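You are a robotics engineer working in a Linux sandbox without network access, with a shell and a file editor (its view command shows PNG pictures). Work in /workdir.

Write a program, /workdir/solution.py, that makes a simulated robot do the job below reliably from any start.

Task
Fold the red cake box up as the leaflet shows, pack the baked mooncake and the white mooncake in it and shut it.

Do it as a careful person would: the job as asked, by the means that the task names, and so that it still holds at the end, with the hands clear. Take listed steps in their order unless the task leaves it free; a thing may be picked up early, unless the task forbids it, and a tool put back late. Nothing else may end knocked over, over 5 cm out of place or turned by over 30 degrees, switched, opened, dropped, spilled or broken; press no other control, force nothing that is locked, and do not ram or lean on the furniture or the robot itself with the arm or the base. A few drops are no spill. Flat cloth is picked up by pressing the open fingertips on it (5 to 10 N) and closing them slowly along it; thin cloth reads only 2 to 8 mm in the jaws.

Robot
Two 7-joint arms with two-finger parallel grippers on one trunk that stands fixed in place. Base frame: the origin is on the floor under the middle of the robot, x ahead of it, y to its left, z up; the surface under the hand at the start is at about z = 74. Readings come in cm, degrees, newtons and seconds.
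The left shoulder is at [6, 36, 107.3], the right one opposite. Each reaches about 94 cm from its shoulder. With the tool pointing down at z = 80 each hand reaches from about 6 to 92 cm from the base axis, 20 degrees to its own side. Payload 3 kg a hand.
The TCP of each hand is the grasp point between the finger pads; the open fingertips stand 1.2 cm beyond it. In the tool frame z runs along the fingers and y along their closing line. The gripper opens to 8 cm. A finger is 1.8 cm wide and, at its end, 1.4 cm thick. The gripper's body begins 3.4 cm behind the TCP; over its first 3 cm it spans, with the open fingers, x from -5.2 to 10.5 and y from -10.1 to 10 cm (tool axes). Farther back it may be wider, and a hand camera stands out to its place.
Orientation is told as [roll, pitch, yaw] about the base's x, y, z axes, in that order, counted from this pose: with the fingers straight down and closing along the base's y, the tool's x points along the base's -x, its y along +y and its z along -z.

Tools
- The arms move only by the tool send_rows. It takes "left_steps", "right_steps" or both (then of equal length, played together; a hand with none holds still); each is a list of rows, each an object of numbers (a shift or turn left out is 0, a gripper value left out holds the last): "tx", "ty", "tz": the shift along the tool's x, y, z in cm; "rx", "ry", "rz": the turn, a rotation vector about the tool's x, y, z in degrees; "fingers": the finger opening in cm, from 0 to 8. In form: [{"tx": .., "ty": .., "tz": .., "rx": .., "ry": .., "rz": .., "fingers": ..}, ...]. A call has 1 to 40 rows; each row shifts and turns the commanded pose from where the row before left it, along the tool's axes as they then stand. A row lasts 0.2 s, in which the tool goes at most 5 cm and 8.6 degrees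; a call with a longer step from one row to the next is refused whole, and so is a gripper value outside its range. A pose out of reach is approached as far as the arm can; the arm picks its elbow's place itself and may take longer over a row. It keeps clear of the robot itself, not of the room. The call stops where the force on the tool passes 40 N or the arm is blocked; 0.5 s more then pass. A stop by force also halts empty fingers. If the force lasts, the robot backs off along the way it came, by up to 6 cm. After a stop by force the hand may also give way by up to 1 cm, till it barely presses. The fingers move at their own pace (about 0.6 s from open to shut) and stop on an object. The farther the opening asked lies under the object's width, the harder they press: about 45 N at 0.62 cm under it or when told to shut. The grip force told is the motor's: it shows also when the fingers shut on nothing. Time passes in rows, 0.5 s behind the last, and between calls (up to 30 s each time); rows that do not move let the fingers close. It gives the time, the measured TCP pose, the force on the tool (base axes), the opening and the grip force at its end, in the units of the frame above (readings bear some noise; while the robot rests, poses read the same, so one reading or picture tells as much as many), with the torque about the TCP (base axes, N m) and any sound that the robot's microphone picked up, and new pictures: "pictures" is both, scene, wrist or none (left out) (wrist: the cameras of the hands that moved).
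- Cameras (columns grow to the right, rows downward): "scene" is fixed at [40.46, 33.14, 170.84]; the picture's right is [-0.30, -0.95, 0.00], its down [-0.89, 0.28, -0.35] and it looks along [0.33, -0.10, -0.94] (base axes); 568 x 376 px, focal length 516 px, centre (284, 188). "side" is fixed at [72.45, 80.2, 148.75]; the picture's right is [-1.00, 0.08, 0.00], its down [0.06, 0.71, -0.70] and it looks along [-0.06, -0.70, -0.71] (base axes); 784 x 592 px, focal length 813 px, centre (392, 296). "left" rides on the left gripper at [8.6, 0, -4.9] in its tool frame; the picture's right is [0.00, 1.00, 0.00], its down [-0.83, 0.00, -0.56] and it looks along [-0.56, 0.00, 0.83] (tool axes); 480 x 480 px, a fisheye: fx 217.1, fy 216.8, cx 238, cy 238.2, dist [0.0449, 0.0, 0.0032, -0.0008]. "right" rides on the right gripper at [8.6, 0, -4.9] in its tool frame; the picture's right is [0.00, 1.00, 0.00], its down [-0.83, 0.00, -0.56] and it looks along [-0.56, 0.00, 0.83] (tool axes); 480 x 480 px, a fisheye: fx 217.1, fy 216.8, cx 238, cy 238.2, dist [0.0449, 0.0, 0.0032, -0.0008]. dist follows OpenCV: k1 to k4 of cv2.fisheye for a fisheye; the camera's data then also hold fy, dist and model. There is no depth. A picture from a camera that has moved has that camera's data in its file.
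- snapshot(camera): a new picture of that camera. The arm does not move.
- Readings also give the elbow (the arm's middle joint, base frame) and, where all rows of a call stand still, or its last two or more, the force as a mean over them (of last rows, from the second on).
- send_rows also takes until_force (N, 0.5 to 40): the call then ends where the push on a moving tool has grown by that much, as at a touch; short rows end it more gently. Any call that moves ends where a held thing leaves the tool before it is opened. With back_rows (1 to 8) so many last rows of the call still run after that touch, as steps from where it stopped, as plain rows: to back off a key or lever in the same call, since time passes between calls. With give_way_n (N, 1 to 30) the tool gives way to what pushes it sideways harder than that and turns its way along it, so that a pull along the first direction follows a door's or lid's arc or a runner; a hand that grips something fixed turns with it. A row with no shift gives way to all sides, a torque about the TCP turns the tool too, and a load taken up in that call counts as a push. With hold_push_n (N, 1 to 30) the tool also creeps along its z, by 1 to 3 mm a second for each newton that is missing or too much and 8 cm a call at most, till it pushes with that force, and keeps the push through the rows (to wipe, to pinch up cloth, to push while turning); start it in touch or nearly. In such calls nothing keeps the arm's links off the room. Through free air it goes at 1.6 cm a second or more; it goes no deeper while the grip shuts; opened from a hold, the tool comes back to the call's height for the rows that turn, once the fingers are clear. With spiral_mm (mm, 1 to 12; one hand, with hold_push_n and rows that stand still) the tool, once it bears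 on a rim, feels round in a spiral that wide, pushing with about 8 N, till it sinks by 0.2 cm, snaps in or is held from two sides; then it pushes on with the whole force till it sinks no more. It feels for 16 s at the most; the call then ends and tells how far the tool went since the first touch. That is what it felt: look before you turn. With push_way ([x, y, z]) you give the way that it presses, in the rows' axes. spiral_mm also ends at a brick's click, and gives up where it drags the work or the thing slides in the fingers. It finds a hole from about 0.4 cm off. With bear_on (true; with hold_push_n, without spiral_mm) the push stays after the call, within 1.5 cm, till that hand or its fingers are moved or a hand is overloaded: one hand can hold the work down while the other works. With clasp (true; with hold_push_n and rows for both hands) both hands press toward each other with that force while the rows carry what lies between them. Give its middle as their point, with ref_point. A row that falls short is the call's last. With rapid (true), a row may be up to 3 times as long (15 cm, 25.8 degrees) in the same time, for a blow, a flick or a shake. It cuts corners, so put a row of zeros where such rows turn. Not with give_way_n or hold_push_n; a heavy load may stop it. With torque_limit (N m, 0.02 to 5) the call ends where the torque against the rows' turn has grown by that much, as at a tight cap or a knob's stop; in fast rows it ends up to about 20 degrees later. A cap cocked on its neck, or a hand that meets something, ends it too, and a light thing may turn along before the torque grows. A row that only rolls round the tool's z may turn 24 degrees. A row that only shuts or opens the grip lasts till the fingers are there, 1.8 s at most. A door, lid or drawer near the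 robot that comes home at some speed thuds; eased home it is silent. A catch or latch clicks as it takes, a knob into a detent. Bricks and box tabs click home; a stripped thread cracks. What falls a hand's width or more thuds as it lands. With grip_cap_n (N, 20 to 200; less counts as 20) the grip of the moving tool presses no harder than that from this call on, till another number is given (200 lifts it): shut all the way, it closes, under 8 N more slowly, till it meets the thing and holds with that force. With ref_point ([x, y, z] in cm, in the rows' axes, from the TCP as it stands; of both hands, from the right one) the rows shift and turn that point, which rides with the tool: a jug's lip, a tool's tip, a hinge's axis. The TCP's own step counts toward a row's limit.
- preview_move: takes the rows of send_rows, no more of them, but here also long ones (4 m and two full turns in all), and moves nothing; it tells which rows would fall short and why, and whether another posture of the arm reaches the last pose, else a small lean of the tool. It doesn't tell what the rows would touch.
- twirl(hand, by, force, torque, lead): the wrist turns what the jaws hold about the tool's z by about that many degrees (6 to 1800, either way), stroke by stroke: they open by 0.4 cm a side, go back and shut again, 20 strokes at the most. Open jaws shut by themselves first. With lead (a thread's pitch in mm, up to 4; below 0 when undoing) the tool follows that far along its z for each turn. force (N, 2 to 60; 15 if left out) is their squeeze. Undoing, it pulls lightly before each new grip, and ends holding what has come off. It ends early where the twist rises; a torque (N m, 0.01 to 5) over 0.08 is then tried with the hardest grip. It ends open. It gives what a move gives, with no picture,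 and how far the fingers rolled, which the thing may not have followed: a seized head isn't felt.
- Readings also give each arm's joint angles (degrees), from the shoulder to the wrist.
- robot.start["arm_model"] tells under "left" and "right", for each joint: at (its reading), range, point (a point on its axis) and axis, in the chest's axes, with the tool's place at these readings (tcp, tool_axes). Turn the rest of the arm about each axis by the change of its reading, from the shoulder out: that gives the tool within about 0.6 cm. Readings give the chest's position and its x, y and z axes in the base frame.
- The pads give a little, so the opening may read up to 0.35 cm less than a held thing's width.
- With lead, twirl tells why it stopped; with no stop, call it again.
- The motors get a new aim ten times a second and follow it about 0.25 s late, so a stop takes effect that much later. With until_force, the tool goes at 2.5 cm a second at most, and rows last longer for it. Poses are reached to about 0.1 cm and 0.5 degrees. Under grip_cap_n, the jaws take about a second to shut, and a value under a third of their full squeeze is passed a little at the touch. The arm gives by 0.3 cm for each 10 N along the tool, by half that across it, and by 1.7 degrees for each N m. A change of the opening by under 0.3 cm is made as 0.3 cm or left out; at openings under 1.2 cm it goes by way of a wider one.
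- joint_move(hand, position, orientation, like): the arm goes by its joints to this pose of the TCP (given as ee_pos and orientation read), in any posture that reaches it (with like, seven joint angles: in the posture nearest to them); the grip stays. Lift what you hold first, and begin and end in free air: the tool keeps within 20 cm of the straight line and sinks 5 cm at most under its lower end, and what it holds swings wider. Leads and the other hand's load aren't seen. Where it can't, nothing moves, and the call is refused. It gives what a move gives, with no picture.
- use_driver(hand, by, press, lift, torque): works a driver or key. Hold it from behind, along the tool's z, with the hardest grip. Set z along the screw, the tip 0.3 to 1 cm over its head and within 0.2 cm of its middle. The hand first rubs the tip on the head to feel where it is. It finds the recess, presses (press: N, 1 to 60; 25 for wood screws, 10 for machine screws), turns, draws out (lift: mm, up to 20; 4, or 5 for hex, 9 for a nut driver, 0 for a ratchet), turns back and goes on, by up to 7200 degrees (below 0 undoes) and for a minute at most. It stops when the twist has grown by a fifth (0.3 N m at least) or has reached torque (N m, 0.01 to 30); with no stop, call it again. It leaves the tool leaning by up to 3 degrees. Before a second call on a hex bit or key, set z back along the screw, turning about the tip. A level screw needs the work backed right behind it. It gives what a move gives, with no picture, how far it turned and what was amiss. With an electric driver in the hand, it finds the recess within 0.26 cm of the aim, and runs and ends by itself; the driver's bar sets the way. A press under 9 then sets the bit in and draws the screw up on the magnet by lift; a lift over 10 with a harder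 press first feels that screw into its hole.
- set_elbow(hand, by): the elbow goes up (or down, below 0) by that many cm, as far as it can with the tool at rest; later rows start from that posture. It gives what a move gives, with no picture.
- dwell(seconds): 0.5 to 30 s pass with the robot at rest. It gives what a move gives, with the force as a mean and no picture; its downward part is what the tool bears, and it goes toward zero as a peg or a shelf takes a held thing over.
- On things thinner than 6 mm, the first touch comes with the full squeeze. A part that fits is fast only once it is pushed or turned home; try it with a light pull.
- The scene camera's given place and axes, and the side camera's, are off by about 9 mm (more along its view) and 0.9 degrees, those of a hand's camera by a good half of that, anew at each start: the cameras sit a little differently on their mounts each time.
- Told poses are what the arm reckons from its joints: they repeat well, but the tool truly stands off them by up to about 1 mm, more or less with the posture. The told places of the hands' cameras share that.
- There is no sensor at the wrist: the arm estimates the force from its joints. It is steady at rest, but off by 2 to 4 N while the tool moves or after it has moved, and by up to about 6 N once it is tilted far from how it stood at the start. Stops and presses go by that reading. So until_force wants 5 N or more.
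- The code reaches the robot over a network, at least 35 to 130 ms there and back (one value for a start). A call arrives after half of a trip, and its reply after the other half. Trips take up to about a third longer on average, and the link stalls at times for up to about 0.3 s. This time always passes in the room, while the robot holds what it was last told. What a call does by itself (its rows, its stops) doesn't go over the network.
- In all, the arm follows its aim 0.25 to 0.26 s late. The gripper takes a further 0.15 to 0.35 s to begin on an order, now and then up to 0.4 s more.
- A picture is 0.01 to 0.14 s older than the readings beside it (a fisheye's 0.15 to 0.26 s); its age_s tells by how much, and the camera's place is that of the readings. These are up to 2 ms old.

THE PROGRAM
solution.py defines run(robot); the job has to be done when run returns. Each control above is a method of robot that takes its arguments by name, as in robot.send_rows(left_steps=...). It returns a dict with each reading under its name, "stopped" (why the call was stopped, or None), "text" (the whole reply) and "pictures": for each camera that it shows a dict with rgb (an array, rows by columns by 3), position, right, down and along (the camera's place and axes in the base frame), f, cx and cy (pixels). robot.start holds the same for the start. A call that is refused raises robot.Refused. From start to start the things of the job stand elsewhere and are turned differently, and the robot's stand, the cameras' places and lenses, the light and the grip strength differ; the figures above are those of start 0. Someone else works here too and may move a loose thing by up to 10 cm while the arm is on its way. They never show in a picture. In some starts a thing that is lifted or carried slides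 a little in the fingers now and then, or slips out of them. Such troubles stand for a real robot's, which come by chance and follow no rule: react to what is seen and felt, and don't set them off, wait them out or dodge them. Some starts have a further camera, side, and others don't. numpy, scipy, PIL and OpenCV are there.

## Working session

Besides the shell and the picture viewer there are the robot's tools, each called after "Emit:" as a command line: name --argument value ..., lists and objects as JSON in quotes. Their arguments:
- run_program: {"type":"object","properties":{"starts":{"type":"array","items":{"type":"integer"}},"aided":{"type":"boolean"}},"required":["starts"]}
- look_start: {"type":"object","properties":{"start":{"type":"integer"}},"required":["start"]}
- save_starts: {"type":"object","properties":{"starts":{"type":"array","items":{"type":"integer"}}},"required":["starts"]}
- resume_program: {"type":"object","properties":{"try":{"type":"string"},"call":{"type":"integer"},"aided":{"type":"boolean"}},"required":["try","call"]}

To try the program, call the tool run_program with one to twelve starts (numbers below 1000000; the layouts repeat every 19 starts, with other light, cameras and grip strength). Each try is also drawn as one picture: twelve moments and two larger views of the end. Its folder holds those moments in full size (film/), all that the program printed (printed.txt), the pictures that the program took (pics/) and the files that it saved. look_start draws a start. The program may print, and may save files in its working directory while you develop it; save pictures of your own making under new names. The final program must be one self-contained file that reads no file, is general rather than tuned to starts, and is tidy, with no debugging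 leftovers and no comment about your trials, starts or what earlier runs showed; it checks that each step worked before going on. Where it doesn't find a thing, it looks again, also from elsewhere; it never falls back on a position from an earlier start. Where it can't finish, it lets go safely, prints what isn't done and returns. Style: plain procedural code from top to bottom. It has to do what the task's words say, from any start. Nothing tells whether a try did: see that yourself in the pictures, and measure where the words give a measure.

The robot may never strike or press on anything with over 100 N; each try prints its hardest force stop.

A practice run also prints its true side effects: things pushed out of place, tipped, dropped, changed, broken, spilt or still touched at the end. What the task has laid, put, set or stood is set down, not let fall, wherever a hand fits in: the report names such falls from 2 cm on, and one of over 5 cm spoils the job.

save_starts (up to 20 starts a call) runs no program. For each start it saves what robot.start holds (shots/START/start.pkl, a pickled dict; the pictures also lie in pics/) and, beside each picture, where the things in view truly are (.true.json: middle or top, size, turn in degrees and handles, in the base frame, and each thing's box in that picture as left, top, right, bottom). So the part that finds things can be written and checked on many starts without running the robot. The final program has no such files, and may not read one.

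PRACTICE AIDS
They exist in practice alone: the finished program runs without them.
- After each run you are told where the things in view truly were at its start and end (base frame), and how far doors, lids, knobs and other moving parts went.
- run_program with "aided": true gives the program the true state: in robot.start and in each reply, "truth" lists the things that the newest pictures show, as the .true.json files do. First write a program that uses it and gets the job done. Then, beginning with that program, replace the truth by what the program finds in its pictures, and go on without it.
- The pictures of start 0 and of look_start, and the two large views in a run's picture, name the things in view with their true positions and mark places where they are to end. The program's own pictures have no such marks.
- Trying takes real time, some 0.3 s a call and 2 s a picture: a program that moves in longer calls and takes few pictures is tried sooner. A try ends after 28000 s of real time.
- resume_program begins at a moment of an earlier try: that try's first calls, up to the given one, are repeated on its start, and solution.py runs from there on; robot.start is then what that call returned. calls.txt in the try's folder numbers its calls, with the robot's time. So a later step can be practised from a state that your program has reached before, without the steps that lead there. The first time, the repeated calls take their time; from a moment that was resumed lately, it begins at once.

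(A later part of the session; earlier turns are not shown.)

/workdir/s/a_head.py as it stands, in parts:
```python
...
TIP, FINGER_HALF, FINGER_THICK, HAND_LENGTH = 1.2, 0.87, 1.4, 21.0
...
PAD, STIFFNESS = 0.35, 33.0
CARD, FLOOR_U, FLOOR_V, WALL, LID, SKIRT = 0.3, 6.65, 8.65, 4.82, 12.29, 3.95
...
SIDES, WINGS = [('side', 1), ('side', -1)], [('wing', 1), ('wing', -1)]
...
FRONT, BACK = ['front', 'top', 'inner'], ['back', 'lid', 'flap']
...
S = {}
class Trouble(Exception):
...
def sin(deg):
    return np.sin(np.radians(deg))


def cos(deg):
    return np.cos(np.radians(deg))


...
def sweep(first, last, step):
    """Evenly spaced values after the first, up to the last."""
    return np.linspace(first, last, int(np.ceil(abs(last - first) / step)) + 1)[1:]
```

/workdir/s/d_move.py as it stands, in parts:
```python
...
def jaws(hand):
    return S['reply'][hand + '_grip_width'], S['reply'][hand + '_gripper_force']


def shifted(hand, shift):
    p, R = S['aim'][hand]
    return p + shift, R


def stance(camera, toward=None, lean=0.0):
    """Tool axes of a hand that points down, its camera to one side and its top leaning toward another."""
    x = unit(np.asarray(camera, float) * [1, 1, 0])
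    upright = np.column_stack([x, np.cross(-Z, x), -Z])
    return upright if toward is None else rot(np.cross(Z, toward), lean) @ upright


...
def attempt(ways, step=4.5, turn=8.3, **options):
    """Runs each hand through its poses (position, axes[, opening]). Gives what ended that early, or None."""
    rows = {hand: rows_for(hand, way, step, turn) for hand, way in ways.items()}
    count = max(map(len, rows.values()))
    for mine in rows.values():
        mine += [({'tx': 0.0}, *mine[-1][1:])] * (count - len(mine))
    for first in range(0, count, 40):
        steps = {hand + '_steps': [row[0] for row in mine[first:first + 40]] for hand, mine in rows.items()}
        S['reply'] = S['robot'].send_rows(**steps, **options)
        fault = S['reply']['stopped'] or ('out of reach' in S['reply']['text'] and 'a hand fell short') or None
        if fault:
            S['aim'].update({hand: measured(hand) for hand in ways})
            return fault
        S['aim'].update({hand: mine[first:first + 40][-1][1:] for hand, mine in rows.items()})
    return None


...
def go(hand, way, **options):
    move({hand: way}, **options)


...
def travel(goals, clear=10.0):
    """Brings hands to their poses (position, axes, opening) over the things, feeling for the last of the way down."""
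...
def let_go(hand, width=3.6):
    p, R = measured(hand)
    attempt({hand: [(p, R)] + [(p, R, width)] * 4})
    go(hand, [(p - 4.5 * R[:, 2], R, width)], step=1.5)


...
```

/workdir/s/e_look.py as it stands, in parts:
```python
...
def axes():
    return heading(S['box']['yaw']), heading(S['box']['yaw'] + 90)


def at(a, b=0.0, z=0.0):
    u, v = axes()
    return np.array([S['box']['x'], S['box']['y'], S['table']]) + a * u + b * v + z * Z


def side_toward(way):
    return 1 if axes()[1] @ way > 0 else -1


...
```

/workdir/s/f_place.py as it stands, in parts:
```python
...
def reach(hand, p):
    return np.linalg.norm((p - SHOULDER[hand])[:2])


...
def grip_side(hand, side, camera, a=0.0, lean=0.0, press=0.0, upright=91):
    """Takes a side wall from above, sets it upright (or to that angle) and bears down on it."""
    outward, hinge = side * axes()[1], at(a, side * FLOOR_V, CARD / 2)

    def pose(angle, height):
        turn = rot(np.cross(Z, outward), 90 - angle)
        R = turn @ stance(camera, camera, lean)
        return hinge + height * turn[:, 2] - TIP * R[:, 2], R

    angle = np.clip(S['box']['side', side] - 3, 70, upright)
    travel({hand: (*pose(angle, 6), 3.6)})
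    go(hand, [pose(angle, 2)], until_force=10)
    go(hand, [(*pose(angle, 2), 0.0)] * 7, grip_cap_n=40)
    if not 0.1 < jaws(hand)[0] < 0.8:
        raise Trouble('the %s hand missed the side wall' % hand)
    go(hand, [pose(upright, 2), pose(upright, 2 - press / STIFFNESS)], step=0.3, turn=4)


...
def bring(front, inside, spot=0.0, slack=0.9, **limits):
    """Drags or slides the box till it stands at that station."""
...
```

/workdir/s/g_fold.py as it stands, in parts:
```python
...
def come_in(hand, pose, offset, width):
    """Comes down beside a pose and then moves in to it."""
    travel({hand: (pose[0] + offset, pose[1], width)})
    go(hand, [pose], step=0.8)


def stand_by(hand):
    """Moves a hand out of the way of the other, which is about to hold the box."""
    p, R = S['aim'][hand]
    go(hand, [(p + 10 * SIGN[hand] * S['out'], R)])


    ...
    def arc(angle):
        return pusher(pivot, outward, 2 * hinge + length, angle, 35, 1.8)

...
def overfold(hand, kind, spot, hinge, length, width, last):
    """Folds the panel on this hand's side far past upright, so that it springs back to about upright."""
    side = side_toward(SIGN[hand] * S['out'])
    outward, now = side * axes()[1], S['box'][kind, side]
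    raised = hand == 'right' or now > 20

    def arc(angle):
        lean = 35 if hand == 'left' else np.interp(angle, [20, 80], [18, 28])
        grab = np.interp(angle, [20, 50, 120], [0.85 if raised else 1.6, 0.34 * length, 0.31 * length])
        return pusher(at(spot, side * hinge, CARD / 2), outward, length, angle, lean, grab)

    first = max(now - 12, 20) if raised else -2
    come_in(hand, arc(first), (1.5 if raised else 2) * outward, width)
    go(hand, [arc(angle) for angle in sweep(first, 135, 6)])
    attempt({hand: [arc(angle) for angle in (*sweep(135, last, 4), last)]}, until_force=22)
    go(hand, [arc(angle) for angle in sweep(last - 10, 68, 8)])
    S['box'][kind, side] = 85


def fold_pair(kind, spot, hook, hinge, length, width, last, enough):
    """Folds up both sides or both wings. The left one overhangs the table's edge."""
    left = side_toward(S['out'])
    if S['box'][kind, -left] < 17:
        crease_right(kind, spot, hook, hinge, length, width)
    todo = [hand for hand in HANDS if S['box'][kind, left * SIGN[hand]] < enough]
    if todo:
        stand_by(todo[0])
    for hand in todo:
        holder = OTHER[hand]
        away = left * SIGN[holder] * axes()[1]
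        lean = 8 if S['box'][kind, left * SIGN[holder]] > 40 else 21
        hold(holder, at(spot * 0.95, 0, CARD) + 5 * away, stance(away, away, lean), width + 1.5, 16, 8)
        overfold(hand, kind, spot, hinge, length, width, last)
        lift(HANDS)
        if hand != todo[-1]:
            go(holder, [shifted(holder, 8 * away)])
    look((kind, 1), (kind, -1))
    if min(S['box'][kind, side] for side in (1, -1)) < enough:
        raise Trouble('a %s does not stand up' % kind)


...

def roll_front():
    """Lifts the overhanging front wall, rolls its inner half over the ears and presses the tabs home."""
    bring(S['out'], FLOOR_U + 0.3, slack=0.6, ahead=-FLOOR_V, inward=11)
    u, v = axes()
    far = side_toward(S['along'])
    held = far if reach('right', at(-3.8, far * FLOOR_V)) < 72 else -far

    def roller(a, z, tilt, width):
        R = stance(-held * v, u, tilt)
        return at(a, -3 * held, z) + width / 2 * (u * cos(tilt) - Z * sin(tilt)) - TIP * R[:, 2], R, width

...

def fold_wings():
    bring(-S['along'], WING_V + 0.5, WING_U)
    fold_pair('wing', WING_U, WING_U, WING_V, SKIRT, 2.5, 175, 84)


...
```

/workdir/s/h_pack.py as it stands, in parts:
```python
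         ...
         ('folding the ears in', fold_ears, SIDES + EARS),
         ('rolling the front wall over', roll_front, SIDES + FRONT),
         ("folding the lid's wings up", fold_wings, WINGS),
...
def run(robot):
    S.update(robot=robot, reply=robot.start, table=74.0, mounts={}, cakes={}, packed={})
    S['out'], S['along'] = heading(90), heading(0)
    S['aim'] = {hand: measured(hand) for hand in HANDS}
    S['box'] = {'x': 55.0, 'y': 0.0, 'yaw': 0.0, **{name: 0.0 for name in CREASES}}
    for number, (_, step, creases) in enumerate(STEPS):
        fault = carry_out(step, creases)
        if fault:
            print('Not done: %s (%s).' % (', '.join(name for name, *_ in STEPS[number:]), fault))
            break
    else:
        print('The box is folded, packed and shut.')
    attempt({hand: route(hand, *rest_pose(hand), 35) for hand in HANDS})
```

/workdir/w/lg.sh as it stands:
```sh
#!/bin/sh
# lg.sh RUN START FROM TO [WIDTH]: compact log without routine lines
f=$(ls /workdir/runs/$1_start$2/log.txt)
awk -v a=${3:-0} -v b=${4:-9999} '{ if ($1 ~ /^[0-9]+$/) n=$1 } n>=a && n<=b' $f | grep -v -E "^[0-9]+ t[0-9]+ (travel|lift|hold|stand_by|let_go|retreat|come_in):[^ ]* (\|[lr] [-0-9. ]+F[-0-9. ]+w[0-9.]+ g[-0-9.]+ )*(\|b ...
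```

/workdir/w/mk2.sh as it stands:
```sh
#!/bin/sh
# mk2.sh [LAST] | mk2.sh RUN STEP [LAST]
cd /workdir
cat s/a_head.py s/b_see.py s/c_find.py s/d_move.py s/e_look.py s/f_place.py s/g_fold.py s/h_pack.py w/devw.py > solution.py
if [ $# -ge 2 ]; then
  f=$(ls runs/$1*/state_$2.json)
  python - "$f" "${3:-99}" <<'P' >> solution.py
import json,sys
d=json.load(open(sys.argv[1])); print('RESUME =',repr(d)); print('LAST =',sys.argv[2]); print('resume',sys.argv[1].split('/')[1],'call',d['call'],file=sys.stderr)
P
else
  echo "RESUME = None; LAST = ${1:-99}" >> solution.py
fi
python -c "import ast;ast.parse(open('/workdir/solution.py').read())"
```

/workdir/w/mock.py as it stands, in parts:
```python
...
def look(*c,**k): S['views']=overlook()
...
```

```bash
cd /workdir; python - <<'P'
import re
def sub(f,a,b,n=1):
    s=open(f).read(); assert s.count(a)>=1,(f,a); open(f,'w').write(s.replace(a,b)) 
g='s/g_fold.py'
s=open(g).read()
i=s.index('def roll_front():'); j=s.index('def fold_wings():')
new='''def roller(camera, a, z, tilt, width):
    """The pose, with the jaws across the front wall, at which the inner finger's pad ends at u = a and height z."""
    u = axes()[0]
    R = stance(camera, u, tilt)
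    return at(a, 0, z) + 4.6 * camera + width / 2 * (u * cos(tilt) - Z * sin(tilt)) - TIP * R[:, 2], R, width


def roll(held, camera):
    """Lifts the overhanging front wall and bends its inner half over the ears and down. The held side leans till the
    wall has pushed its ear in, and then stands upright as the wall's stop."""
    def path(*poses):
        return [roller(camera, *pose) for pose in poses]

    u = axes()[0]
    stand_by('left')
    side_at = grip_side('right', held, -u, -3.8, 20, 12, 74)
    come_in('left', roller(camera, 17, -2.7, 40, 5.5), 2.5 * u, 5.5)
    go('left', [roller(camera, a, z, 40, 5.5) for a, z in ((16.5, 0), (15.2, 2.6), (13.5, 5), (11, 7))], step=0.7)
    go('right', [side_at(91)], turn=4)
    go('left', path((8.5, 7.9, 40, 5.5), (6.2, 7.9, 40, 5.5), (4.2, 7.7, 40, 5.5), (2.9, 6.7, 38, 5.5)), step=0.6)
    go('left', path((2.2, 5.6, 32, 5.5)), step=0.2, turn=2)
    let_go('right')
    go('right', [shifted('right', 6 * Z - 8 * u)])
    for _ in range(6):
        if not attempt({'left': path((2, 4, 20, 5.1), (2.5, 2.9, 10, 4.4))}, step=0.25, turn=3, until_force=13):
            break
        go('left', path((2.1, 5.7, 28, 5.4)) * 3, step=0.4)
    else:
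        raise Trouble('the inner wall is stuck on an ear')
    for pose in path((3.3, 2, 0, 3.55), (4.2, 1.3, 0, 2.65), (5, 1.1, 0, 1.85)):
        attempt({'left': [pose] * 3}, step=0.3, turn=3, grip_cap_n=200)


def roll_front():
    """Rolls the front wall, pinches its halves together and presses on its top till the tabs click home."""
    bring(S['out'], FLOOR_U + 0.3, slack=0.6, ahead=-FLOOR_V, inward=11)
    far = side_toward(S['along'])
    held = far if reach('right', at(-3.8, far * FLOOR_V)) < 72 else -far
    camera, clicks = -held * axes()[1], S['clicks']
    if S['box']['front'] < 80:
        roll(held, camera)
    else:
        travel({'left': roller(camera, 4.8, 1.1, 0, 3)})
    S['box'].update(front=90, top=82, inner=97)
    S['box'].update({(kind, side): 90 for kind in ('side', 'front ear') for side in (1, -1)})
    for _ in range(3):
        attempt({'left': [roller(camera, 5.85, 1.1, 0, 1)] * 5}, step=0.3, grip_cap_n=200)
        if not 0.7 < jaws('left')[0] < 1.35:
            raise Trouble('the inner wall has not come down')
        attempt({'left': [roller(camera, 5.85, 0.1, 0, 1)] * 2}, step=0.2)
        attempt({'left': [roller(camera, 5.85, 1.1, 0, 1)[:2]] + [roller(camera, 5.35, 1.1, 0, 2)] * 4}, step=0.3)
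        if S['clicks'] > clicks:
            break
    let_go('left')
    look('front')
    if S['clicks'] == 0 or S['box']['front'] < 80:
        raise Trouble('the tabs of the front wall are not home')


'''
open(g,'w').write(s[:i]+new+s[j:])
sub(g,"    go(hand, [arc(angle) for angle in sweep(first, 135, 6)])","    go(hand, [arc(angle) for angle in sweep(first, 130, 6)], until_force=17)")
sub(g,"sweep(135, last, 4)","sweep(130, last, 4)")
sub(g,"width + 1.5, 16, 8)","width + 1.5, 26, 8)")
sub('s/f_place.py','''    go(hand, [pose(upright, 2), pose(upright, 2 - press / STIFFNESS)], step=0.3, turn=4)
''','''    go(hand, [pose(upright, 2), pose(upright)], step=0.3, turn=4)
    return pose
''')
sub('s/f_place.py',"def pose(angle, height):","def pose(angle, height=2 - press / STIFFNESS):")
sub('s/f_place.py','''sets it upright (or to that angle) and bears down on it."""''','''sets it upright (or to that angle) and bears down on it.

    Gives the hand's pose as a function of the wall's angle."""''')
sub('s/d_move.py',"        fault = S['reply']['stopped'] or","        S['clicks'] += (S['reply'].get('heard') or '').count('click')\n        fault = S['reply']['stopped'] or")
sub('s/h_pack.py',"cakes={}, packed={})","cakes={}, packed={}, clicks=0)")
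sub('s/h_pack.py',"roll_front, SIDES + FRONT)","roll_front, SIDES + ['front'])")
sub('s/g_fold.py',"camera, clicks = -held * axes()[1], S['clicks']","camera = -held * axes()[1]")
sub('s/g_fold.py',"if S['clicks'] > clicks:","if S['clicks']:")
sub('s/g_fold.py',"if S['clicks'] == 0 or","if not S['clicks'] or")
P
cat w/mock.py | head -120
```

```text
"""mock.py FIRST LAST [layouts...]: kinematic dry run of steps FIRST..LAST"""
import sys,os,pickle,itertools,json
os.environ['OMP_NUM_THREADS']='1'
import numpy as np
sys.path.insert(0,'/workdir/w'); import body as B
for f in 'a_head b_see c_find d_move e_look f_place g_fold h_pack'.split(): exec(compile(open(f'/workdir/s/{f}.py').read(),f,'exec'))
GEO=pickle.load(open('/workdir/w/geo.pkl','rb')); OTH=pickle.load(open('/workdir/w/others.pkl','rb'))
SKIP={'move','go','attempt','<lambda>','<genexpr>','<listcomp>','send_rows','where','travel','note','joint_move','<dictcomp>'}
def where():
    f=sys._getframe(1); n=[]
    while f and len(n)<2 and f.f_code.co_name not in ('one','carry_out'):
        if f.f_code.co_name not in SKIP: n.append(f.f_code.co_name+(':%d'%f.f_lineno if not n else ''))
        f=f.f_back
    return '<'.join(n)
class Robot:
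    class Refused(Exception): pass
    def __init__(s,i):
        st=pickle.load(open(f'/workdir/shots/{i}/start.pkl','rb')); s.j={h:np.array(st[h+'_joint angles']) for h in HANDS}
        s.kin={h:B.chain(h,s.j[h]) for h in HANDS}; s.cmd={h:s.kin[h][2:] for h in HANDS}; s.w={h:8. for h in HANDS}; s.i=i; s.ev={}; s.t=0
        g=GEO[i]; s.n,s.O=g['n'],g['O']; s.e=np.cross(s.n,Z); L=OTH[i].get('cake box leaflet')
        s.lc,s.ly=(np.array(L['centre']),L['yaw']) if L else (s.O+35*s.e-49*s.n,bearing(s.e))
        s.start=s.reply(''); s.start['arm_model']=st['arm_model']; s.trace=[]
    def reply(s,text):
        r={'stopped':None,'text':text,'heard':'click','clock':s.t}
        for h in HANDS:
            r[h+'_ee_pos']=s.kin[h][2]; r[h+'_orientation']=Rot.from_matrix(s.kin[h][3]@DOWN).as_euler('xyz',degrees=True); r[h+'_joint angles']=s.j[h]
        return r
    def note(s,kind,val,info,w):
        if val<s.ev.get(kind,(1e9,))[0]: s.ev[kind]=(val,info,w)
    def check(s,w):
        sp={h:B.spheres(h,s.kin[h],s.w[h]) for h in HANDS}
        g=B.gap(sp['left'],sp['right']); s.note('arm',*g,w); s.trace.append((w,g,{h:s.j[h].round().astype(int).tolist() for h in HANDS}))
        for h in HANDS:
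            c,r,nm=sp[h]; q=c-s.lc; a=np.abs(q@heading(s.ly))-21; b=np.abs(q@heading(s.ly+90)); z=c[:,2]-74
            d=np.where((z-26.5)*0.94-b*0.34>0,np.hypot(b,z-26.5),(b-9.65+0.364*z)*0.94); d=np.where(a>0,np.hypot(np.maximum(d,0),a),d)-r
            k=np.argmin(d); s.note('leaf',d[k],h[0]+nm[k],w)
            on=((c-s.O)@s.n<r*0.7)&((c-s.O)@s.e>-r*0.7)&(np.array(nm)!='finger'); d=np.where(on,z-r,99); k=np.argmin(d); s.note('table',d[k],h[0]+nm[k],w)
            if not w.startswith(('pick','pinch','set_down')):
                for p in S['cakes'].values():
                    d=np.hypot(np.maximum(np.linalg.norm((c-p)[:,:2],axis=1)-2.7,0),np.maximum(z-3.4,0))-r; k=np.argmin(d); s.note('cake',d[k],h[0]+nm[k],w)
            lim=B.M[h]['range']; m=np.minimum(s.j[h]-lim[:,0],lim[:,1]-s.j[h]); k=np.argmin(m); s.note('joint',m[k],'%sj%d'%(h[0],k+1),w)
            s.note('j5',180-abs(s.j[h][4]),h[0],w)
    def send_rows(s,left_steps=None,right_steps=None,**k):
        rows={h:r for h,r in (('left',left_steps),('right',right_steps)) if r}; w=where(); text=''
        for n in range(len(next(iter(rows.values())))):
            for h,rr in rows.items():
                r=rr[n]; p,R=s.cmd[h]; p=p+R@[r.get(x,0) for x in ('tx','ty','tz')]; R=R@Rot.from_rotvec(np.radians([r.get(x,0) for x in ('rx','ry','rz')])).as_matrix()
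                s.cmd[h]=p,R; s.w[h]=r.get('fingers',s.w[h]); s.j[h],miss,s.kin[h]=B.track(h,s.j[h],p,R)
                if miss>0.4: s.note('miss',-miss,h[0],w)
            s.t+=0.2; s.check(w)
        s.t+=0.9
        return s.reply(text)
    def dwell(s,seconds): return s.reply('')
    def joint_move(s,hand,position,orientation,like=None):
        p,R=np.array(position),Rot.from_euler('xyz',orientation,degrees=True).as_matrix()@DOWN; s.j[hand]=np.array(like,float)
        for _ in range(3): s.j[hand],miss,s.kin[hand]=B.track(hand,s.j[hand],p,R,0)
        s.cmd[hand]=p,R; s.t+=3; return s.reply('')
_c=itertools.count()
def force(hand): return np.array([0,0,100.*next(_c)])
def jaws(hand): return 0.7,3.0
def picture(c): return {}
def look(*c,**k): S['views']=overlook()
def rough_fit(v,state,free=()): return state
def spot_cake(view,cake,middle,half,foot=BOARD): return 1,S['cakes'][cake]
def footing(v,p): return BOARD
def survey():
    r=S['robot']; T=GEO[r.i]['T']; b=T['red cake box']; S['box'].update(x=b['centre'][0],y=b['centre'][1],yaw=wrap(b['yaw']-90))
    travel({hand: rest_pose(hand) for hand in HANDS}, 35)
    overlook(30, -70) + overlook(24, 70) + overlook()
    S['out'],S['edge'],S['along']=r.n,r.O@r.n,r.e
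    S['cakes']={c:np.array(T[c+' mooncake']['centre']) for c in CAKES}
    travel({hand: rest_pose(hand) for hand in HANDS}, 35)
if os.path.exists('/workdir/w/mock_extra.py'): exec(open('/workdir/w/mock_extra.py').read())
LIM={'arm':4,'leaf':3,'table':0.8,'cake':2.5,'joint':3,'miss':0,'j5':70}
def one(i):
    r=Robot(i); S.clear(); out=[]
    S.update(robot=r,reply=r.start,table=74.0,mounts={},cakes={},packed={},out=heading(90),along=heading(0))
    S['aim']={h:measured(h) for h in HANDS}; S['box']={'x':55.,'y':0.,'yaw':0.,**{n:0. for n in CREASES}}
    for k,(_,step,_c) in enumerate(STEPS[:LAST+1]):
        r.ev={}; r.trace=[]
        try: (survey if k==0 else step)()
        except Trouble as t: out.append('%d.%d TROUBLE %s'%(i,k,t)); break
        if k<FIRST: continue
        o=' '.join('[%s %.1f %s %s]'%(kind,v if kind!='j5' else 180-v,info,w) for kind,(v,info,w) in r.ev.items() if v<LIM[kind])
        if o: out.append('%d.%d s%.0f %s'%(i,k,(at(0)-r.O)@r.e,o))
        if os.environ.get('TR'):
            for w,g in itertools.groupby(r.trace,key=lambda t:t[0]):
                g=list(g); m=min(g,key=lambda t:t[1][0]); out.append('     %s gap %.1f %s L%s R%s'%(w,*m[1],g[-1][2]['left'],g[-1][2]['right']))
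    if os.environ.get('TT'): out.append('%d time %.0f'%(i,r.t))
    return '\n'.join(out)
if __name__=='__main__':
    FIRST,LAST=int(sys.argv[1]),int(sys.argv[2]); from multiprocessing import Pool
    with Pool(2) as p:
        for o in p.imap(one,[int(a) for a in sys.argv[3:]] or range(19)):
            if o: print(o)
```

```bash
cd /workdir; sed -i 's/return 0.7,3.0/return 0.75,3.0/; s/packed={},out=/packed={},clicks=0,out=/' w/mock.py; python w/mock.py 3 3 | cut -c1-230; sh w/mk2.sh 045_start13 3 99
```

```text
0.3 s33 [arm 2.9 bulge/bulge overlook:28<look] [joint 0.2 lj6 roll:179<roll_front] [j5 162.5 l let_go:172<roll_front] [miss -7.4 l overlook:28<look]
3.3 s33 [arm 2.7 bulge/bulge overlook:28<look] [joint 0.3 lj6 let_go:173<roll_front] [j5 162.9 l let_go:173<roll_front] [miss -7.2 l overlook:28<look]
10.3 s35 [arm 2.5 bulge/bulge overlook:28<look] [joint 0.0 lj6 roll:179<roll_front] [j5 163.7 l let_go:173<roll_front] [miss -7.0 l overlook:28<look]
12.3 s35 [arm 2.6 bulge/bulge overlook:28<look] [joint 0.0 lj6 roll:179<roll_front] [j5 163.4 l let_go:173<roll_front] [miss -7.1 l overlook:28<look]
16.3 s34 [arm 1.9 bulge/bulge overlook:28<look] [joint 0.0 lj6 roll:179<roll_front] [j5 162.6 l let_go:173<roll_front] [miss -7.1 l overlook:28<look]resume 045_start13 call 143
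```

```bash
cd /workdir; sh w/mk2.sh
```

```text
(no output)
```

Emit:
run_program --starts '[13,0,6,2]' --aided true

```text
start 13: the program ran to its end; ended at 1376 s after 611 calls; force stops 0; side effects: none; picture: runs/046_start13/film.png
truly, at the start (base frame, cm): red cake box middle [49.4, -31.2, 74.1], turned 94.0 degrees; baked mooncake middle [90.2, -31.5, 76.1], turned 7.0 degrees; red cake box inside top [49.2, -31.2, 74.3], turned 94.0 degrees; white mooncake middle [81.4, -29.5, 76.1], turned 7.0 degrees; red cake box back wall middle [40.3, -31.8, 74.1], turned to -0.0 degrees (shut 90.0, open 0.0); red cake box lid middle [31.8, -32.4, 74.1], turned to -0.0 degrees (shut 90.0, open 0.0); red cake box left lid wing middle [32.2, -42.4, 74.1], turned to 0.0 degrees (shut 90.0, open 0.0); red cake box left back ear middle [41.2, -42.8, 74.1], turned to 0.0 degrees (shut 90.0, open 0.0); red cake box lid flap middle [23.7, -33.0, 74.1], turned to 0.0 degrees (shut 90.0, open 0.0); red cake box right lid wing middle [30.8, -22.5, 74.1], turned to 0.0 degrees (shut 90.0, open 0.0); red cake box left side middle [50.2, -42.2, 74.1], turned to 0.0 degrees (shut 90.0, open 0.0); red cake box right back ear middle [39.6, -20.8, 74.1], turned to 0.0 degrees (shut 90.0, open 0.0); red cake box right side middle [48.6, -20.1, 74.1], turned to 0.0 degrees (shut 90.0, open 0.0); red cake box front wall middle [58.4, -30.5, 74.1], turned to -0.0 degrees (shut 90.0, open 0.0); red cake box left front ear middle [59.4, -41.5, 74.1], turned to -0.0 degrees (shut 90.0, open 0.0); red cake box wall top middle [61.2, -30.3, 74.1], turned to -0.0 degrees (shut 90.0, open 0.0)
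truly, at the end (base frame, cm): red cake box middle [52.9, -19.7, 74.2], turned 0.0 degrees; baked mooncake middle [49.4, -19.6, 75.6], turned 4.0 degrees; red cake box inside top [52.9, -19.5, 74.3], turned 0.0 degrees; white mooncake middle [56.8, -19.7, 75.6], turned 2.0 degrees; red cake box wall top middle [52.8, -26.0, 79.0], turned to 80.9 degrees (shut 90.0, open 0.0); red cake box left front ear middle [47.2, -26.0, 76.5], turned to 89.6 degrees (shut 90.0, open 0.0); red cake box front wall middle [52.8, -26.4, 76.6], turned to 89.5 degrees (shut 90.0, open 0.0); cake box leaflet middle [56.8, -61.5, 87.3], turned -162.0 degrees; red cake box inner wall middle [52.8, -25.7, 76.7], turned to 98.1 degrees (shut 90.0, open 0.0); red cake box left side middle [44.3, -19.6, 76.6], turned to 91.3 degrees (shut 90.0, open 0.0); red cake box right front ear middle [58.5, -26.1, 76.5], turned to 89.6 degrees (shut 90.0, open 0.0); red cake box left back ear middle [47.0, -13.2, 76.5], turned to 86.6 degrees (shut 90.0, open 0.0); red cake box right side middle [61.5, -19.8, 76.6], turned to 90.2 degrees (shut 90.0, open 0.0)
truly, parts that move: red cake box back wall turns from 90 (shut) to 0 (open) degrees: -0 at the start, -41 to 35.4 on the way, -0 at the end; red cake box lid turns from 90 (shut) to 0 (open) degrees: -0 at the start, -9.2 to 1.4 on the way, -0.8 at the end; red cake box left lid wing turns from 90 (shut) to 0 (open) degrees: 0 at the start, 0 to 164.7 on the way, 84.5 at the end; red cake box left back ear turns from 90 (shut) to 0 (open) degrees: 0 at the start, -25.5 to 87.7 on the way, 86.6 at the end; red cake box lid flap turns from 90 (shut) to 0 (open) degrees: 0 at the start, 0 to 61.7 on the way, 61.7 at the end; red cake box right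 lid wing turns from 90 (shut) to 0 (open) degrees: 0 at the start, 0 to 154.4 on the way, 82.7 at the end; red cake box left side turns from 90 (shut) to 0 (open) degrees: 0 at the start, 0 to 146.1 on the way, 91.3 at the end; red cake box right back ear turns from 90 (shut) to 0 (open) degrees: 0 at the start, -18.9 to 89.7 on the way, 85.1 at the end
Not done: shutting the lid (the box does not look as it should).
troubles ['231:stopped in row 4 (left hand): the force on the tool changed ', '434:the lid does not stay shut', '539:the box does not look as it should', '605:the box does not look as it should'] calls 611 clock 1376

start 0: the program ran to its end; ended at 948 s after 404 calls; force stops 0; side effects: none; picture: runs/046_start0/film.png
truly, at the start (base frame, cm): red cake box middle [63.1, 10.4, 74.1], turned 142.0 degrees; baked mooncake middle [89.4, 37.1, 76.1], turned 36.0 degrees; red cake box inside top [63.0, 10.3, 74.3], turned 142.0 degrees; white mooncake middle [80.7, 34.6, 76.1], turned 36.0 degrees; red cake box lid middle [52.3, -3.5, 74.1], turned to -0.0 degrees (shut 90.0, open 0.0); red cake box lid flap middle [47.3, -9.9, 74.1], turned to 0.0 degrees (shut 90.0, open 0.0); red cake box right lid wing middle [44.2, 2.4, 74.1], turned to 0.0 degrees (shut 90.0, open 0.0); red cake box back wall middle [57.6, 3.2, 74.1], turned to -0.0 degrees (shut 90.0, open 0.0); red cake box left lid wing middle [60.0, -9.9, 74.1], turned to 0.0 degrees (shut 90.0, open 0.0); red cake box right back ear middle [48.9, 10.1, 74.1], turned to 0.0 degrees (shut 90.0, open 0.0); red cake box left back ear middle [66.3, -3.5, 74.1], turned to 0.0 degrees (shut 90.0, open 0.0); red cake box right side middle [54.4, 17.2, 74.1], turned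 to 0.0 degrees (shut 90.0, open 0.0); red cake box left side middle [71.9, 3.6, 74.1], turned to 0.0 degrees (shut 90.0, open 0.0); red cake box right front ear middle [60.1, 24.5, 74.1], turned to -0.0 degrees (shut 90.0, open 0.0); red cake box front wall middle [68.7, 17.6, 74.1], turned to -0.0 degrees (shut 90.0, open 0.0); red cake box wall top middle [70.4, 19.7, 74.1], turned to -0.0 degrees (shut 90.0, open 0.0)
truly, at the end (base frame, cm): red cake box middle [52.8, 24.4, 74.1], turned 45.0 degrees; baked mooncake middle [89.4, 37.1, 76.1], turned 36.0 degrees; red cake box inside top [52.7, 24.5, 74.3], turned 45.0 degrees; white mooncake middle [80.7, 34.6, 76.1], turned 36.0 degrees; red cake box lid flap middle [38.7, 38.4, 87.2], turned to 42.7 degrees (shut 90.0, open 0.0); red cake box right lid wing middle [48.8, 40.2, 82.8], turned to 83.6 degrees (shut 90.0, open 0.0); red cake box lid middle [42.2, 34.9, 81.3], turned to 0.6 degrees (shut 90.0, open 0.0); red cake box left lid wing middle [36.9, 28.3, 82.8], turned to 81.6 degrees (shut 90.0, open 0.0); red cake box right back ear middle [52.5, 33.0, 76.5], turned to 90.9 degrees (shut 90.0, open 0.0)
truly, parts that move: red cake box lid turns from 90 (shut) to 0 (open) degrees: -0 at the start, -2.4 to 1.4 on the way, 0.6 at the end; red cake box lid flap turns from 90 (shut) to 0 (open) degrees: 0 at the start, 0 to 43.3 on the way, 42.7 at the end; red cake box right lid wing turns from 90 (shut) to 0 (open) degrees: 0 at the start, 0 to 158.2 on the way, 83.6 at the end; red cake box back wall turns from 90 (shut) to 0 (open) degrees: -0 at the start, -0 to 40 on the way, 40 at the end; red cake box left lid wing turns from 90 (shut) to 0 (open) degrees: 0 at the start, 0 to 156.4 on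 the way, 81.6 at the end; red cake box right back ear turns from 90 (shut) to 0 (open) degrees: 0 at the start, -20.4 to 91 on the way, 90.9 at the end; red cake box left back ear turns from 90 (shut) to 0 (open) degrees: 0 at the start, -18.9 to 92 on the way, 91.9 at the end; red cake box right side turns from 90 (shut) to 0 (open) degrees: 0 at the start, 0 to 144 on the way, 90.5 at the end
Not done: raising the back wall, packing the baked mooncake, packing the white mooncake, shutting the lid (a hand fell short).
troubles ['321:a hand fell short', '359:a hand fell short', '397:a hand fell short'] calls 404 clock 948

start 6: the program ran to its end; ended at 668 s after 296 calls; force stops 3, the hardest at 40 N; side effects: none; picture: runs/046_start6/film.png
truly, at the start (base frame, cm): red cake box middle [49.7, -12.6, 74.2], turned -78.0 degrees; baked mooncake middle [88.5, -14.0, 76.1], turned -73.0 degrees; red cake box inside top [49.9, -12.5, 74.3], turned -78.0 degrees; white mooncake middle [88.9, -5.0, 76.1], turned -73.0 degrees; cake box leaflet middle [63.2, -40.8, 87.3], turned 168.0 degrees; red cake box right front ear middle [43.1, -25.4, 74.2], turned to -0.0 degrees (shut 90.0, open 0.0); red cake box right side middle [52.1, -23.4, 74.2], turned to 0.0 degrees (shut 90.0, open 0.0); red cake box front wall middle [40.8, -14.5, 74.2], turned to -0.0 degrees (shut 90.0, open 0.0); red cake box right back ear middle [60.9, -21.4, 74.1], turned to 0.0 degrees (shut 90.0, open 0.0); red cake box wall top middle [38.2, -15.1, 74.2], turned to 0.0 degrees (shut 90.0, open 0.0); red cake box left back ear middle [56.1, 0.2, 74.1], turned to 0.0 degrees (shut 90.0, open 0.0); red cake box inner wall middle [35.5, -15.7, 74.2], turned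 to 0.0 degrees (shut 90.0, open 0.0); red cake box left lid wing middle [65.0, 1.0, 74.2], turned to 0.0 degrees (shut 90.0, open 0.0); red cake box left side middle [47.3, -1.8, 74.2], turned to 0.0 degrees (shut 90.0, open 0.0); red cake box back wall middle [58.6, -10.6, 74.1], turned to 0.0 degrees (shut 90.0, open 0.0); red cake box right lid wing middle [69.3, -18.5, 74.2], turned to 0.0 degrees (shut 90.0, open 0.0)
truly, at the end (base frame, cm): red cake box middle [34.2, 4.3, 74.1], turned -92.0 degrees; baked mooncake middle [88.5, -14.0, 76.1], turned -73.0 degrees; red cake box inside top [34.4, 4.3, 74.3], turned -92.0 degrees; white mooncake middle [88.9, -5.0, 76.1], turned -73.0 degrees; cake box leaflet middle [63.2, -40.8, 87.3], turned 168.0 degrees; red cake box left side middle [34.5, 13.0, 76.6], turned to 88.8 degrees (shut 90.0, open 0.0); red cake box left back ear middle [41.3, 10.1, 76.6], turned to 77.1 degrees (shut 90.0, open 0.0); red cake box left lid wing middle [52.4, 12.1, 76.2], turned to 85.1 degrees (shut 90.0, open 0.0)
truly, parts that move: red cake box right front ear turns from 90 (shut) to 0 (open) degrees: -0 at the start, -26.7 to 116.5 on the way, 89.6 at the end; red cake box right side turns from 90 (shut) to 0 (open) degrees: 0 at the start, 0 to 146.6 on the way, 90.9 at the end; red cake box front wall turns from 90 (shut) to 0 (open) degrees: -0 at the start, -0 to 91.3 on the way, 89.4 at the end; red cake box right back ear turns from 90 (shut) to 0 (open) degrees: 0 at the start, -26.6 to 80.2 on the way, 77.2 at the end; red cake box wall top turns from 90 (shut) to 0 (open) degrees: 0 at the start, 0 to 98.1 on the way, 83.1 at the end; red cake box left back ear turns from 90 (shut) to 0 (open) degrees: 0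 at the start, -18.3 to 78 on the way, 77.1 at the end; red cake box inner wall turns from 90 (shut) to 0 (open) degrees: 0 at the start, 0 to 108.6 on the way, 96 at the end; red cake box left lid wing turns from 90 (shut) to 0 (open) degrees: 0 at the start, 0 to 155.7 on the way, 85.1 at the end
Not done: folding the lid's wings up, folding the lid's flap up, raising the back wall, packing the baked mooncake, packing the white mooncake, shutting the lid (stopped in row 2 (right hand): the force on the tool passed its limit at 40 N (the readings are from after the stop); the commanded pose is now the measured one).
troubles ['234:stopped in row 2 (right hand): the force on the tool passed ', '268:stopped in row 2 (right hand): the force on the tool passed ', '288:stopped in row 2 (right hand): the force on the tool passed '] calls 296 clock 668

start 2: the program ran to its end; ended at 444 s after 197 calls; force stops 0; side effects: none; picture: runs/046_start2/film.png
truly, at the start (base frame, cm): red cake box middle [63.2, -2.5, 74.1], turned 62.0 degrees; baked mooncake middle [88.7, 8.4, 76.1], turned 104.0 degrees; red cake box inside top [63.1, -2.4, 74.3], turned 62.0 degrees; white mooncake middle [87.9, -0.5, 76.1], turned 104.0 degrees; cake box leaflet middle [55.3, -30.1, 87.3], turned 179.0 degrees; red cake box right lid wing middle [52.0, 14.6, 74.1], turned to 0.0 degrees (shut 90.0, open 0.0); red cake box right back ear middle [60.3, 11.5, 74.1], turned to 0.0 degrees (shut 90.0, open 0.0); red cake box lid middle [47.6, 5.7, 74.1], turned to -0.0 degrees (shut 90.0, open 0.0); red cake box left side middle [58.1, -12.3, 74.1], turned to 0.0 degrees (shut 90.0, open 0.0); red cake box right side middle [68.3, 7.3, 74.1], turned to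 0.0 degrees (shut 90.0, open 0.0); red cake box lid flap middle [40.4, 9.4, 74.1], turned to 0.0 degrees (shut 90.0, open 0.0); red cake box left front ear middle [66.3, -16.6, 74.1], turned to -0.0 degrees (shut 90.0, open 0.0); red cake box back wall middle [55.2, 1.7, 74.1], turned to -0.0 degrees (shut 90.0, open 0.0); red cake box left back ear middle [50.1, -8.1, 74.1], turned to 0.0 degrees (shut 90.0, open 0.0); red cake box left lid wing middle [42.7, -3.1, 74.1], turned to 0.0 degrees (shut 90.0, open 0.0); red cake box right front ear middle [76.5, 3.0, 74.1], turned to -0.0 degrees (shut 90.0, open 0.0)
truly, at the end (base frame, cm): red cake box middle [52.0, 10.8, 74.1], turned -180.0 degrees; baked mooncake middle [88.7, 8.4, 76.1], turned 104.0 degrees; red cake box inside top [52.0, 10.7, 74.3], turned -180.0 degrees; white mooncake middle [87.9, -0.5, 76.1], turned 104.0 degrees; red cake box wall top middle [52.0, 17.2, 79.1], turned to 70.0 degrees (shut 90.0, open 0.0); red cake box inner wall middle [52.0, 16.8, 76.8], turned to 108.0 degrees (shut 90.0, open 0.0); red cake box front wall middle [52.0, 17.5, 76.6], turned to 89.7 degrees (shut 90.0, open 0.0); cake box leaflet middle [55.3, -30.1, 87.3], turned 179.0 degrees; red cake box left front ear middle [57.8, 17.2, 76.6], turned to 89.8 degrees (shut 90.0, open 0.0); red cake box right front ear middle [46.2, 17.1, 76.6], turned to 89.8 degrees (shut 90.0, open 0.0); red cake box left side middle [60.8, 10.9, 76.6], turned to 88.3 degrees (shut 90.0, open 0.0); red cake box right side middle [43.3, 10.8, 76.6], turned to 88.3 degrees (shut 90.0, open 0.0); red cake box left back ear middle [58.2, 4.0, 76.6], turned to 77.0 degrees (shut 90.0, open 0.0); red cake box lid flap middle [52.2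, -14.9, 74.7], turned to -0.0 degrees (shut 90.0, open 0.0); red cake box right back ear middle [46.0, 3.9, 76.6], turned to 77.6 degrees (shut 90.0, open 0.0); red cake box lid middle [52.1, -6.8, 74.5], turned to -1.1 degrees (shut 90.0, open 0.0)
truly, parts that move: red cake box right lid wing turns from 90 (shut) to 0 (open) degrees: 0 at the start, 0 to 0 on the way, -0 at the end; red cake box right back ear turns from 90 (shut) to 0 (open) degrees: 0 at the start, -20.3 to 78.4 on the way, 77.6 at the end; red cake box lid turns from 90 (shut) to 0 (open) degrees: -0 at the start, -1.4 to 0.1 on the way, -1.1 at the end; red cake box left side turns from 90 (shut) to 0 (open) degrees: 0 at the start, 0 to 144.7 on the way, 88.3 at the end; red cake box right side turns from 90 (shut) to 0 (open) degrees: 0 at the start, 0 to 143.9 on the way, 88.3 at the end; red cake box lid flap turns from 90 (shut) to 0 (open) degrees: 0 at the start, 0 to 0 on the way, -0 at the end; red cake box left front ear turns from 90 (shut) to 0 (open) degrees: -0 at the start, -21.9 to 109.9 on the way, 89.8 at the end; red cake box back wall turns from 90 (shut) to 0 (open) degrees: -0 at the start, -0 to 17.2 on the way, 2.3 at the end
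^^^^^^^^^^^^^^^^^^^^^^^^^^^^^^^^^^^^^^^^^^^^^^^^^^^^^^^^^^^^^^^^^^^^^^^^^^^^
  File "solution.py", line 394, in attempt
    S['reply'] = S['robot'].send_rows(**steps, **options)
                 ~~~~~~~~~~~~~~~~~~~~^^^^^^^^^^^^^^^^^^^^
  File "solution.py", line 1263, in call
    try: r = getattr(self.r, name)(*a, **k)
             ~~~~~~~~~~~~~~~~~~~~~^^^^^^^^^
           ~~~~~~~~~~~~^^
Refused: 8.01 is not a number from 0 to 8

troubles ['196:the tabs of the front wall are not home'] calls 197 clock 442
```

```bash
cd /workdir; for s in 13 0 6 2; do echo "=== $s"; sh w/lg.sh 046 $s 100 260 400 | grep -E "roll(_front)?:" | sed -E 's/\|r [-0-9. ]+F[-0-9. ]+w3\.[56][0-9] g[-0-9.]+ //; s/ \|r [-0-9. ]+F/ |rF/; s/w0\.[23][0-9] g[0-9.]+//; s/roll(_front)?://; s/ t[0-9]+//' | cut -c1-150 | head -$([ $s = 2 ] && echo 22 || echo 14); done
```

```text
=== 13
167 905<roll_front |l 14.36 4.11 6.16 F 2 -0 -1 w5.48 g0.0 |rF -1 1 6  |box 52.7 -19.6 y91 t1 fw=60 iw=6 ls=75 wt=7 
168 906<roll_front |l 14.09 4.47 6.11 F 2 -0 -1 w5.48 g0.0 |rF -1 1 5  |box 52.8 -19.4 y90 t0 fw=62 lfe=88 ls=91 wt=6 
169 907<roll_front |l 6.37 4.26 6.12 F 4 2 3 w5.48 g0.0 |rF -2 0 4  |box 52.7 -19.6 y91 t0 fw=91 iw=12 lfe=107 rfe=109 rs=74 wt=50 
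170 908<roll_front |l 5.70 4.27 5.44 F 1 1 4 w5.51 g0.1 |rF -4 1 7  rfe=116 rs=82 wt=68 
173 910<roll_front |l 5.75 4.28 5.39 F 1 0 3 w5.51 g0.3 iw=11 lfe=92 
174 912<roll_front |l 5.15 4.24 5.27 F 0 -0 4 w4.44 g1.0 |box 52.7 -19.8 y91 t0 iw=10 lfe=90 ls=89 rfe=109 rs=90 wt=86 stopped in row 8 (left hand): t
175 914<roll_front |l 6.05 4.22 5.33 F 1 -2 1 w5.45 g0.1 |box 52.6 -20.1 y91 t0 fw=86 iw=8 ls=88 rfe=96 rs=87 wt=83 
176 912<roll_front |l 5.59 4.19 3.66 F -1 1 3 w4.41 g1.3 |box 52.6 -19.8 y91 t0 fw=88 iw=38 ls=89 rfe=91 rs=91 wt=92 
177 918<roll_front |l 5.26 4.28 3.10 F -0 -1 2 w3.39 g1.9 |box 52.6 -19.3 y90 t0 iw=46 rfe=90 wt=97 
178 918<roll_front |l 5.64 4.35 2.32 F -1 1 2 w2.41 g26.4 |box 52.5 -19.3 y89 t0 fw=89 iw=67 rs=90 wt=93 
179 918<roll_front |l 5.93 4.30 2.24 F -1 1 4 w1.91 g3.3 |box 52.5 -19.2 y89 t0 iw=88 rs=88 wt=80 
180 934 |l 6.33 4.40 2.11 F -1 -1 2 w0.96 g4.5 |box 52.6 -19.2 y89 t0 fw=90 iw=102 wt=78 stopped in row 4 (left hand): the held thing left the tool
181 937 |l 6.29 4.38 1.87 F 3 2 12 w0.96 g4.2 |box 52.6 -19.3 y89 t0 iw=100 wt=81 heard: click, click
182 938 |l 6.31 4.38 2.28 F -0 0 -1 w2.06 g0.2 |box 52.5 -19.3 y89 t0 iw=98 
=== 0
156 905<roll_front |l 14.33 -4.19 6.09 F 1 1 -1 w5.54 g0.1 |rF -0 -1 8  |box 52.4 24.8 y134 t1 fw=58 iw=7 lfe=78 ls=74 rfe=79 wt=8 
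157 906<roll_front |l 14.35 -4.28 6.07 F 1 2 -0 w5.54 g0.0 |rF -1 -1 9  |box 52.4 24.7 y134 t1 fw=59 rfe=89 rs=91 wt=7 
158 907<roll_front |l 6.97 -4.02 6.06 F 4 0 3 w5.54 g0.1 |rF -2 -2 10  |box 52.8 24.5 y132 t0 fw=91 iw=12 lfe=105 rfe=106 rs=90 wt=46 
159 908<roll_front |l 6.24 -3.99 5.36 F 2 1 6 w5.54 g0.1 |rF -2 -2 8  lfe=111 ls=82 rfe=102 wt=67 
162 910<roll_front |l 6.27 -4.03 5.33 F 0 0 5 w5.54 g0.5 iw=11 
163 912<roll_front |l 5.42 -3.91 4.81 F -2 1 4 w4.39 g0.4 |box 52.7 24.7 y132 t0 fw=90 iw=17 lfe=95 ls=89 rs=89 wt=87 stopped in row 8 (left hand): th
164 914<roll_front |l 5.98 -3.94 5.48 F -1 1 2 w5.40 g0.7 |box 52.8 24.7 y132 t0 fw=84 iw=14 lfe=89 ls=86 rfe=89 rs=86 wt=76 
165 912<roll_front |l 5.48 -3.95 3.78 F -2 -1 5 w4.43 g0.5 |box 52.6 24.9 y132 t0 fw=87 iw=35 ls=90 rs=90 wt=92 
166 918<roll_front |l 5.09 -4.07 3.25 F -2 0 3 w3.56 g1.4 |box 52.3 25.3 y134 t0 fw=88 iw=43 wt=97 
167 918<roll_front |l 5.63 -3.90 2.54 F -3 1 4 w2.59 g1.6 |box 52.5 25.4 y134 t0 iw=59 
168 918<roll_front |l 6.00 -3.97 2.42 F -1 1 7 w1.84 g10.4 |box 52.4 25.3 y134 t0 bw=4 iw=87 ls=88 rs=88 wt=80 
169 934 |l 6.34 -4.05 2.33 F -2 1 -0 w0.94 g4.5 |box 52.4 25.4 y135 t0 fw=90 iw=102 wt=79 stopped in row 5 (left hand): the held thing left the tool
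170 937 |l 6.34 -4.03 1.77 F 2 1 13 w0.94 g4.2 |box 52.5 25.3 y135 t0 iw=99 wt=81 heard: click, click
171 938 |l 6.34 -3.97 2.27 F -1 0 -0 w1.94 g0.1 iw=98 
=== 6
149 905<roll_front |l 14.36 4.15 6.21 F 1 -1 1 w5.48 g0.1 |rF -2 2 9  |box 52.9 5.8 y92 t1 fw=59 iw=6 wt=8 
150 906<roll_front |l 14.21 4.40 6.18 F 1 -1 0 w5.48 g0.0 |rF 1 -1 6  |box 52.9 5.9 y91 t1 fw=60 lfe=88 ls=91 
151 907<roll_front |l 6.45 4.15 6.16 F 5 1 6 w5.48 g0.0 |rF -2 -2 5  |box 52.8 5.7 y92 t0 fw=91 iw=12 lfe=107 rfe=109 rs=72 wt=48 
152 908<roll_front |l 5.78 4.21 5.47 F 3 -1 7 w5.50 g0.0 |rF -3 0 7  rfe=116 rs=81 wt=67 
155 910<roll_front |l 5.77 4.20 5.43 F 1 -1 5 w5.52 g0.3 iw=11 lfe=90 ls=90 rfe=115 
156 912<roll_front |l 5.26 4.21 5.07 F -1 -1 5 w4.46 g0.8 |box 52.9 5.7 y92 t0 fw=90 rfe=109 rs=91 wt=87 stopped in row 7 (left hand): the force on th
157 914<roll_front |l 5.82 4.29 5.37 F -1 -1 4 w5.36 g0.9 |box 52.8 5.5 y92 t0 fw=88 iw=8 ls=88 rfe=95 rs=87 wt=80 
158 912<roll_front |l 5.32 4.27 3.74 F -2 -0 7 w4.40 g0.9 |box 52.8 5.8 y92 t0 fw=90 iw=27 lfe=91 ls=90 rfe=92 rs=90 wt=98 
159 918<roll_front |l 5.02 4.35 3.10 F -1 -1 6 w3.54 g0.7 |box 52.8 6.2 y91 t0 iw=41 lfe=90 rfe=90 
160 918<roll_front |l 5.56 4.25 2.49 F -2 -1 6 w2.56 g1.2 |box 52.7 6.1 y91 t0 iw=58 
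161 918<roll_front |l 5.95 4.23 2.41 F -1 -1 2 w1.84 g1.9 |box 52.7 6.3 y91 t1 fw=89 iw=92 ls=88 rs=88 wt=76 stopped in row 4 (left hand): the held th
162 934 |l 6.34 4.28 2.30 F -1 -0 3 w1.04 g5.4 |box 52.7 6.1 y91 t0 fw=90 iw=108 wt=70 
163 937 |l 6.28 4.19 1.89 F 2 4 20 w1.06 g6.3 |box 52.7 6.2 y91 t0  
164 938 |l 6.24 4.20 2.26 F -1 -0 2 w1.96 g0.0  
=== 2
167 905<roll_front |l 14.05 4.17 6.16 F 2 -1 -1 w5.48 g0.1 |rF -0 1 5  |box 52.4 10.5 y91 t1 fw=61 iw=6 lfe=80 wt=8 
168 906<roll_front |l 14.08 4.25 6.15 F 2 -1 -1 w5.48 g0.0 |rF -0 -1 6  |box 52.5 10.5 y91 t1 fw=62 lfe=88 ls=91 wt=6 
169 907<roll_front |l 6.82 4.16 6.08 F 5 2 4 w5.46 g0.1 |rF -4 1 5  |box 52.5 10.0 y93 t0 fw=91 iw=12 lfe=110 rfe=108 rs=73 wt=47 
170 908<roll_front |l 6.10 4.19 5.37 F 4 -0 5 w5.48 g0.0 |rF -5 1 5  rfe=116 rs=82 wt=68 
173 910<roll_front |l 6.07 4.12 5.33 F 1 -0 5 w5.50 g0.8 |box 52.4 9.9 y93 t0 iw=11 lfe=91 ls=90 rfe=115 wt=70 
174 912<roll_front |l 5.51 4.18 5.03 F -1 -1 3 w4.47 g1.4 |box 52.5 10.1 y93 t0 fw=90 iw=10 ls=89 rfe=109 rs=91 wt=88 stopped in row 6 (left hand): th
175 914<roll_front |l 6.14 4.21 5.37 F -2 1 -0 w5.46 g0.8 |box 52.4 9.7 y93 t0 fw=88 iw=7 lfe=89 rfe=97 rs=87 wt=80 
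176 912<roll_front |l 5.69 4.15 3.78 F -1 -1 6 w4.40 g0.7 |box 52.4 10.0 y93 t0 iw=32 lfe=91 ls=90 rfe=92 rs=91 wt=98 
177 918<roll_front |l 5.31 4.23 3.15 F -2 -2 5 w3.52 g0.5 |box 52.3 10.5 y92 t0 iw=46 lfe=90 rfe=90 
178 918<roll_front |l 5.56 4.20 2.49 F -1 -2 5 w2.68 g1.3 |box 52.1 10.6 y90 t0 fw=89 iw=58 
179 918<roll_front |l 5.85 4.27 2.44 F -3 -0 7 w2.00 g6.9 |box 52.2 10.6 y90 t0 iw=82 ls=89 rs=89 wt=84 
180 934 |l 6.18 4.26 2.45 F -3 -0 7 w1.21 g9.2 |box 52.2 10.7 y90 t0 iw=105 wt=71 
181 937 |l 6.16 4.20 1.90 F -2 1 21 w1.23 g9.8  
182 938 |l 6.15 4.24 2.15 F -1 -1 -1 w2.02 g0.2 |box 52.1 10.9 y90 t0  
183 934 |l 6.25 4.24 2.17 F -0 -1 -0 w1.17 g5.1 |box 52.1 10.8 y90 t0 iw=106 
184 937 |l 6.22 4.18 1.92 F 1 2 19 w1.19 g5.3  
185 938 |l 6.13 4.18 2.15 F -1 -1 -2 w1.98 g0.0 |box 52.1 10.9 y90 t0  
186 934 |l 6.23 4.18 2.17 F -0 -1 -1 w1.10 g4.7 |box 52.1 10.8 y90 t0 iw=108 
187 937 |l 6.23 4.18 1.88 F 1 4 18 w1.10 g4.7  
188 938 |l 6.26 4.10 2.15 F -1 -2 -1 w2.00 g0.0 |box 52.0 10.8 y90 t0  
```

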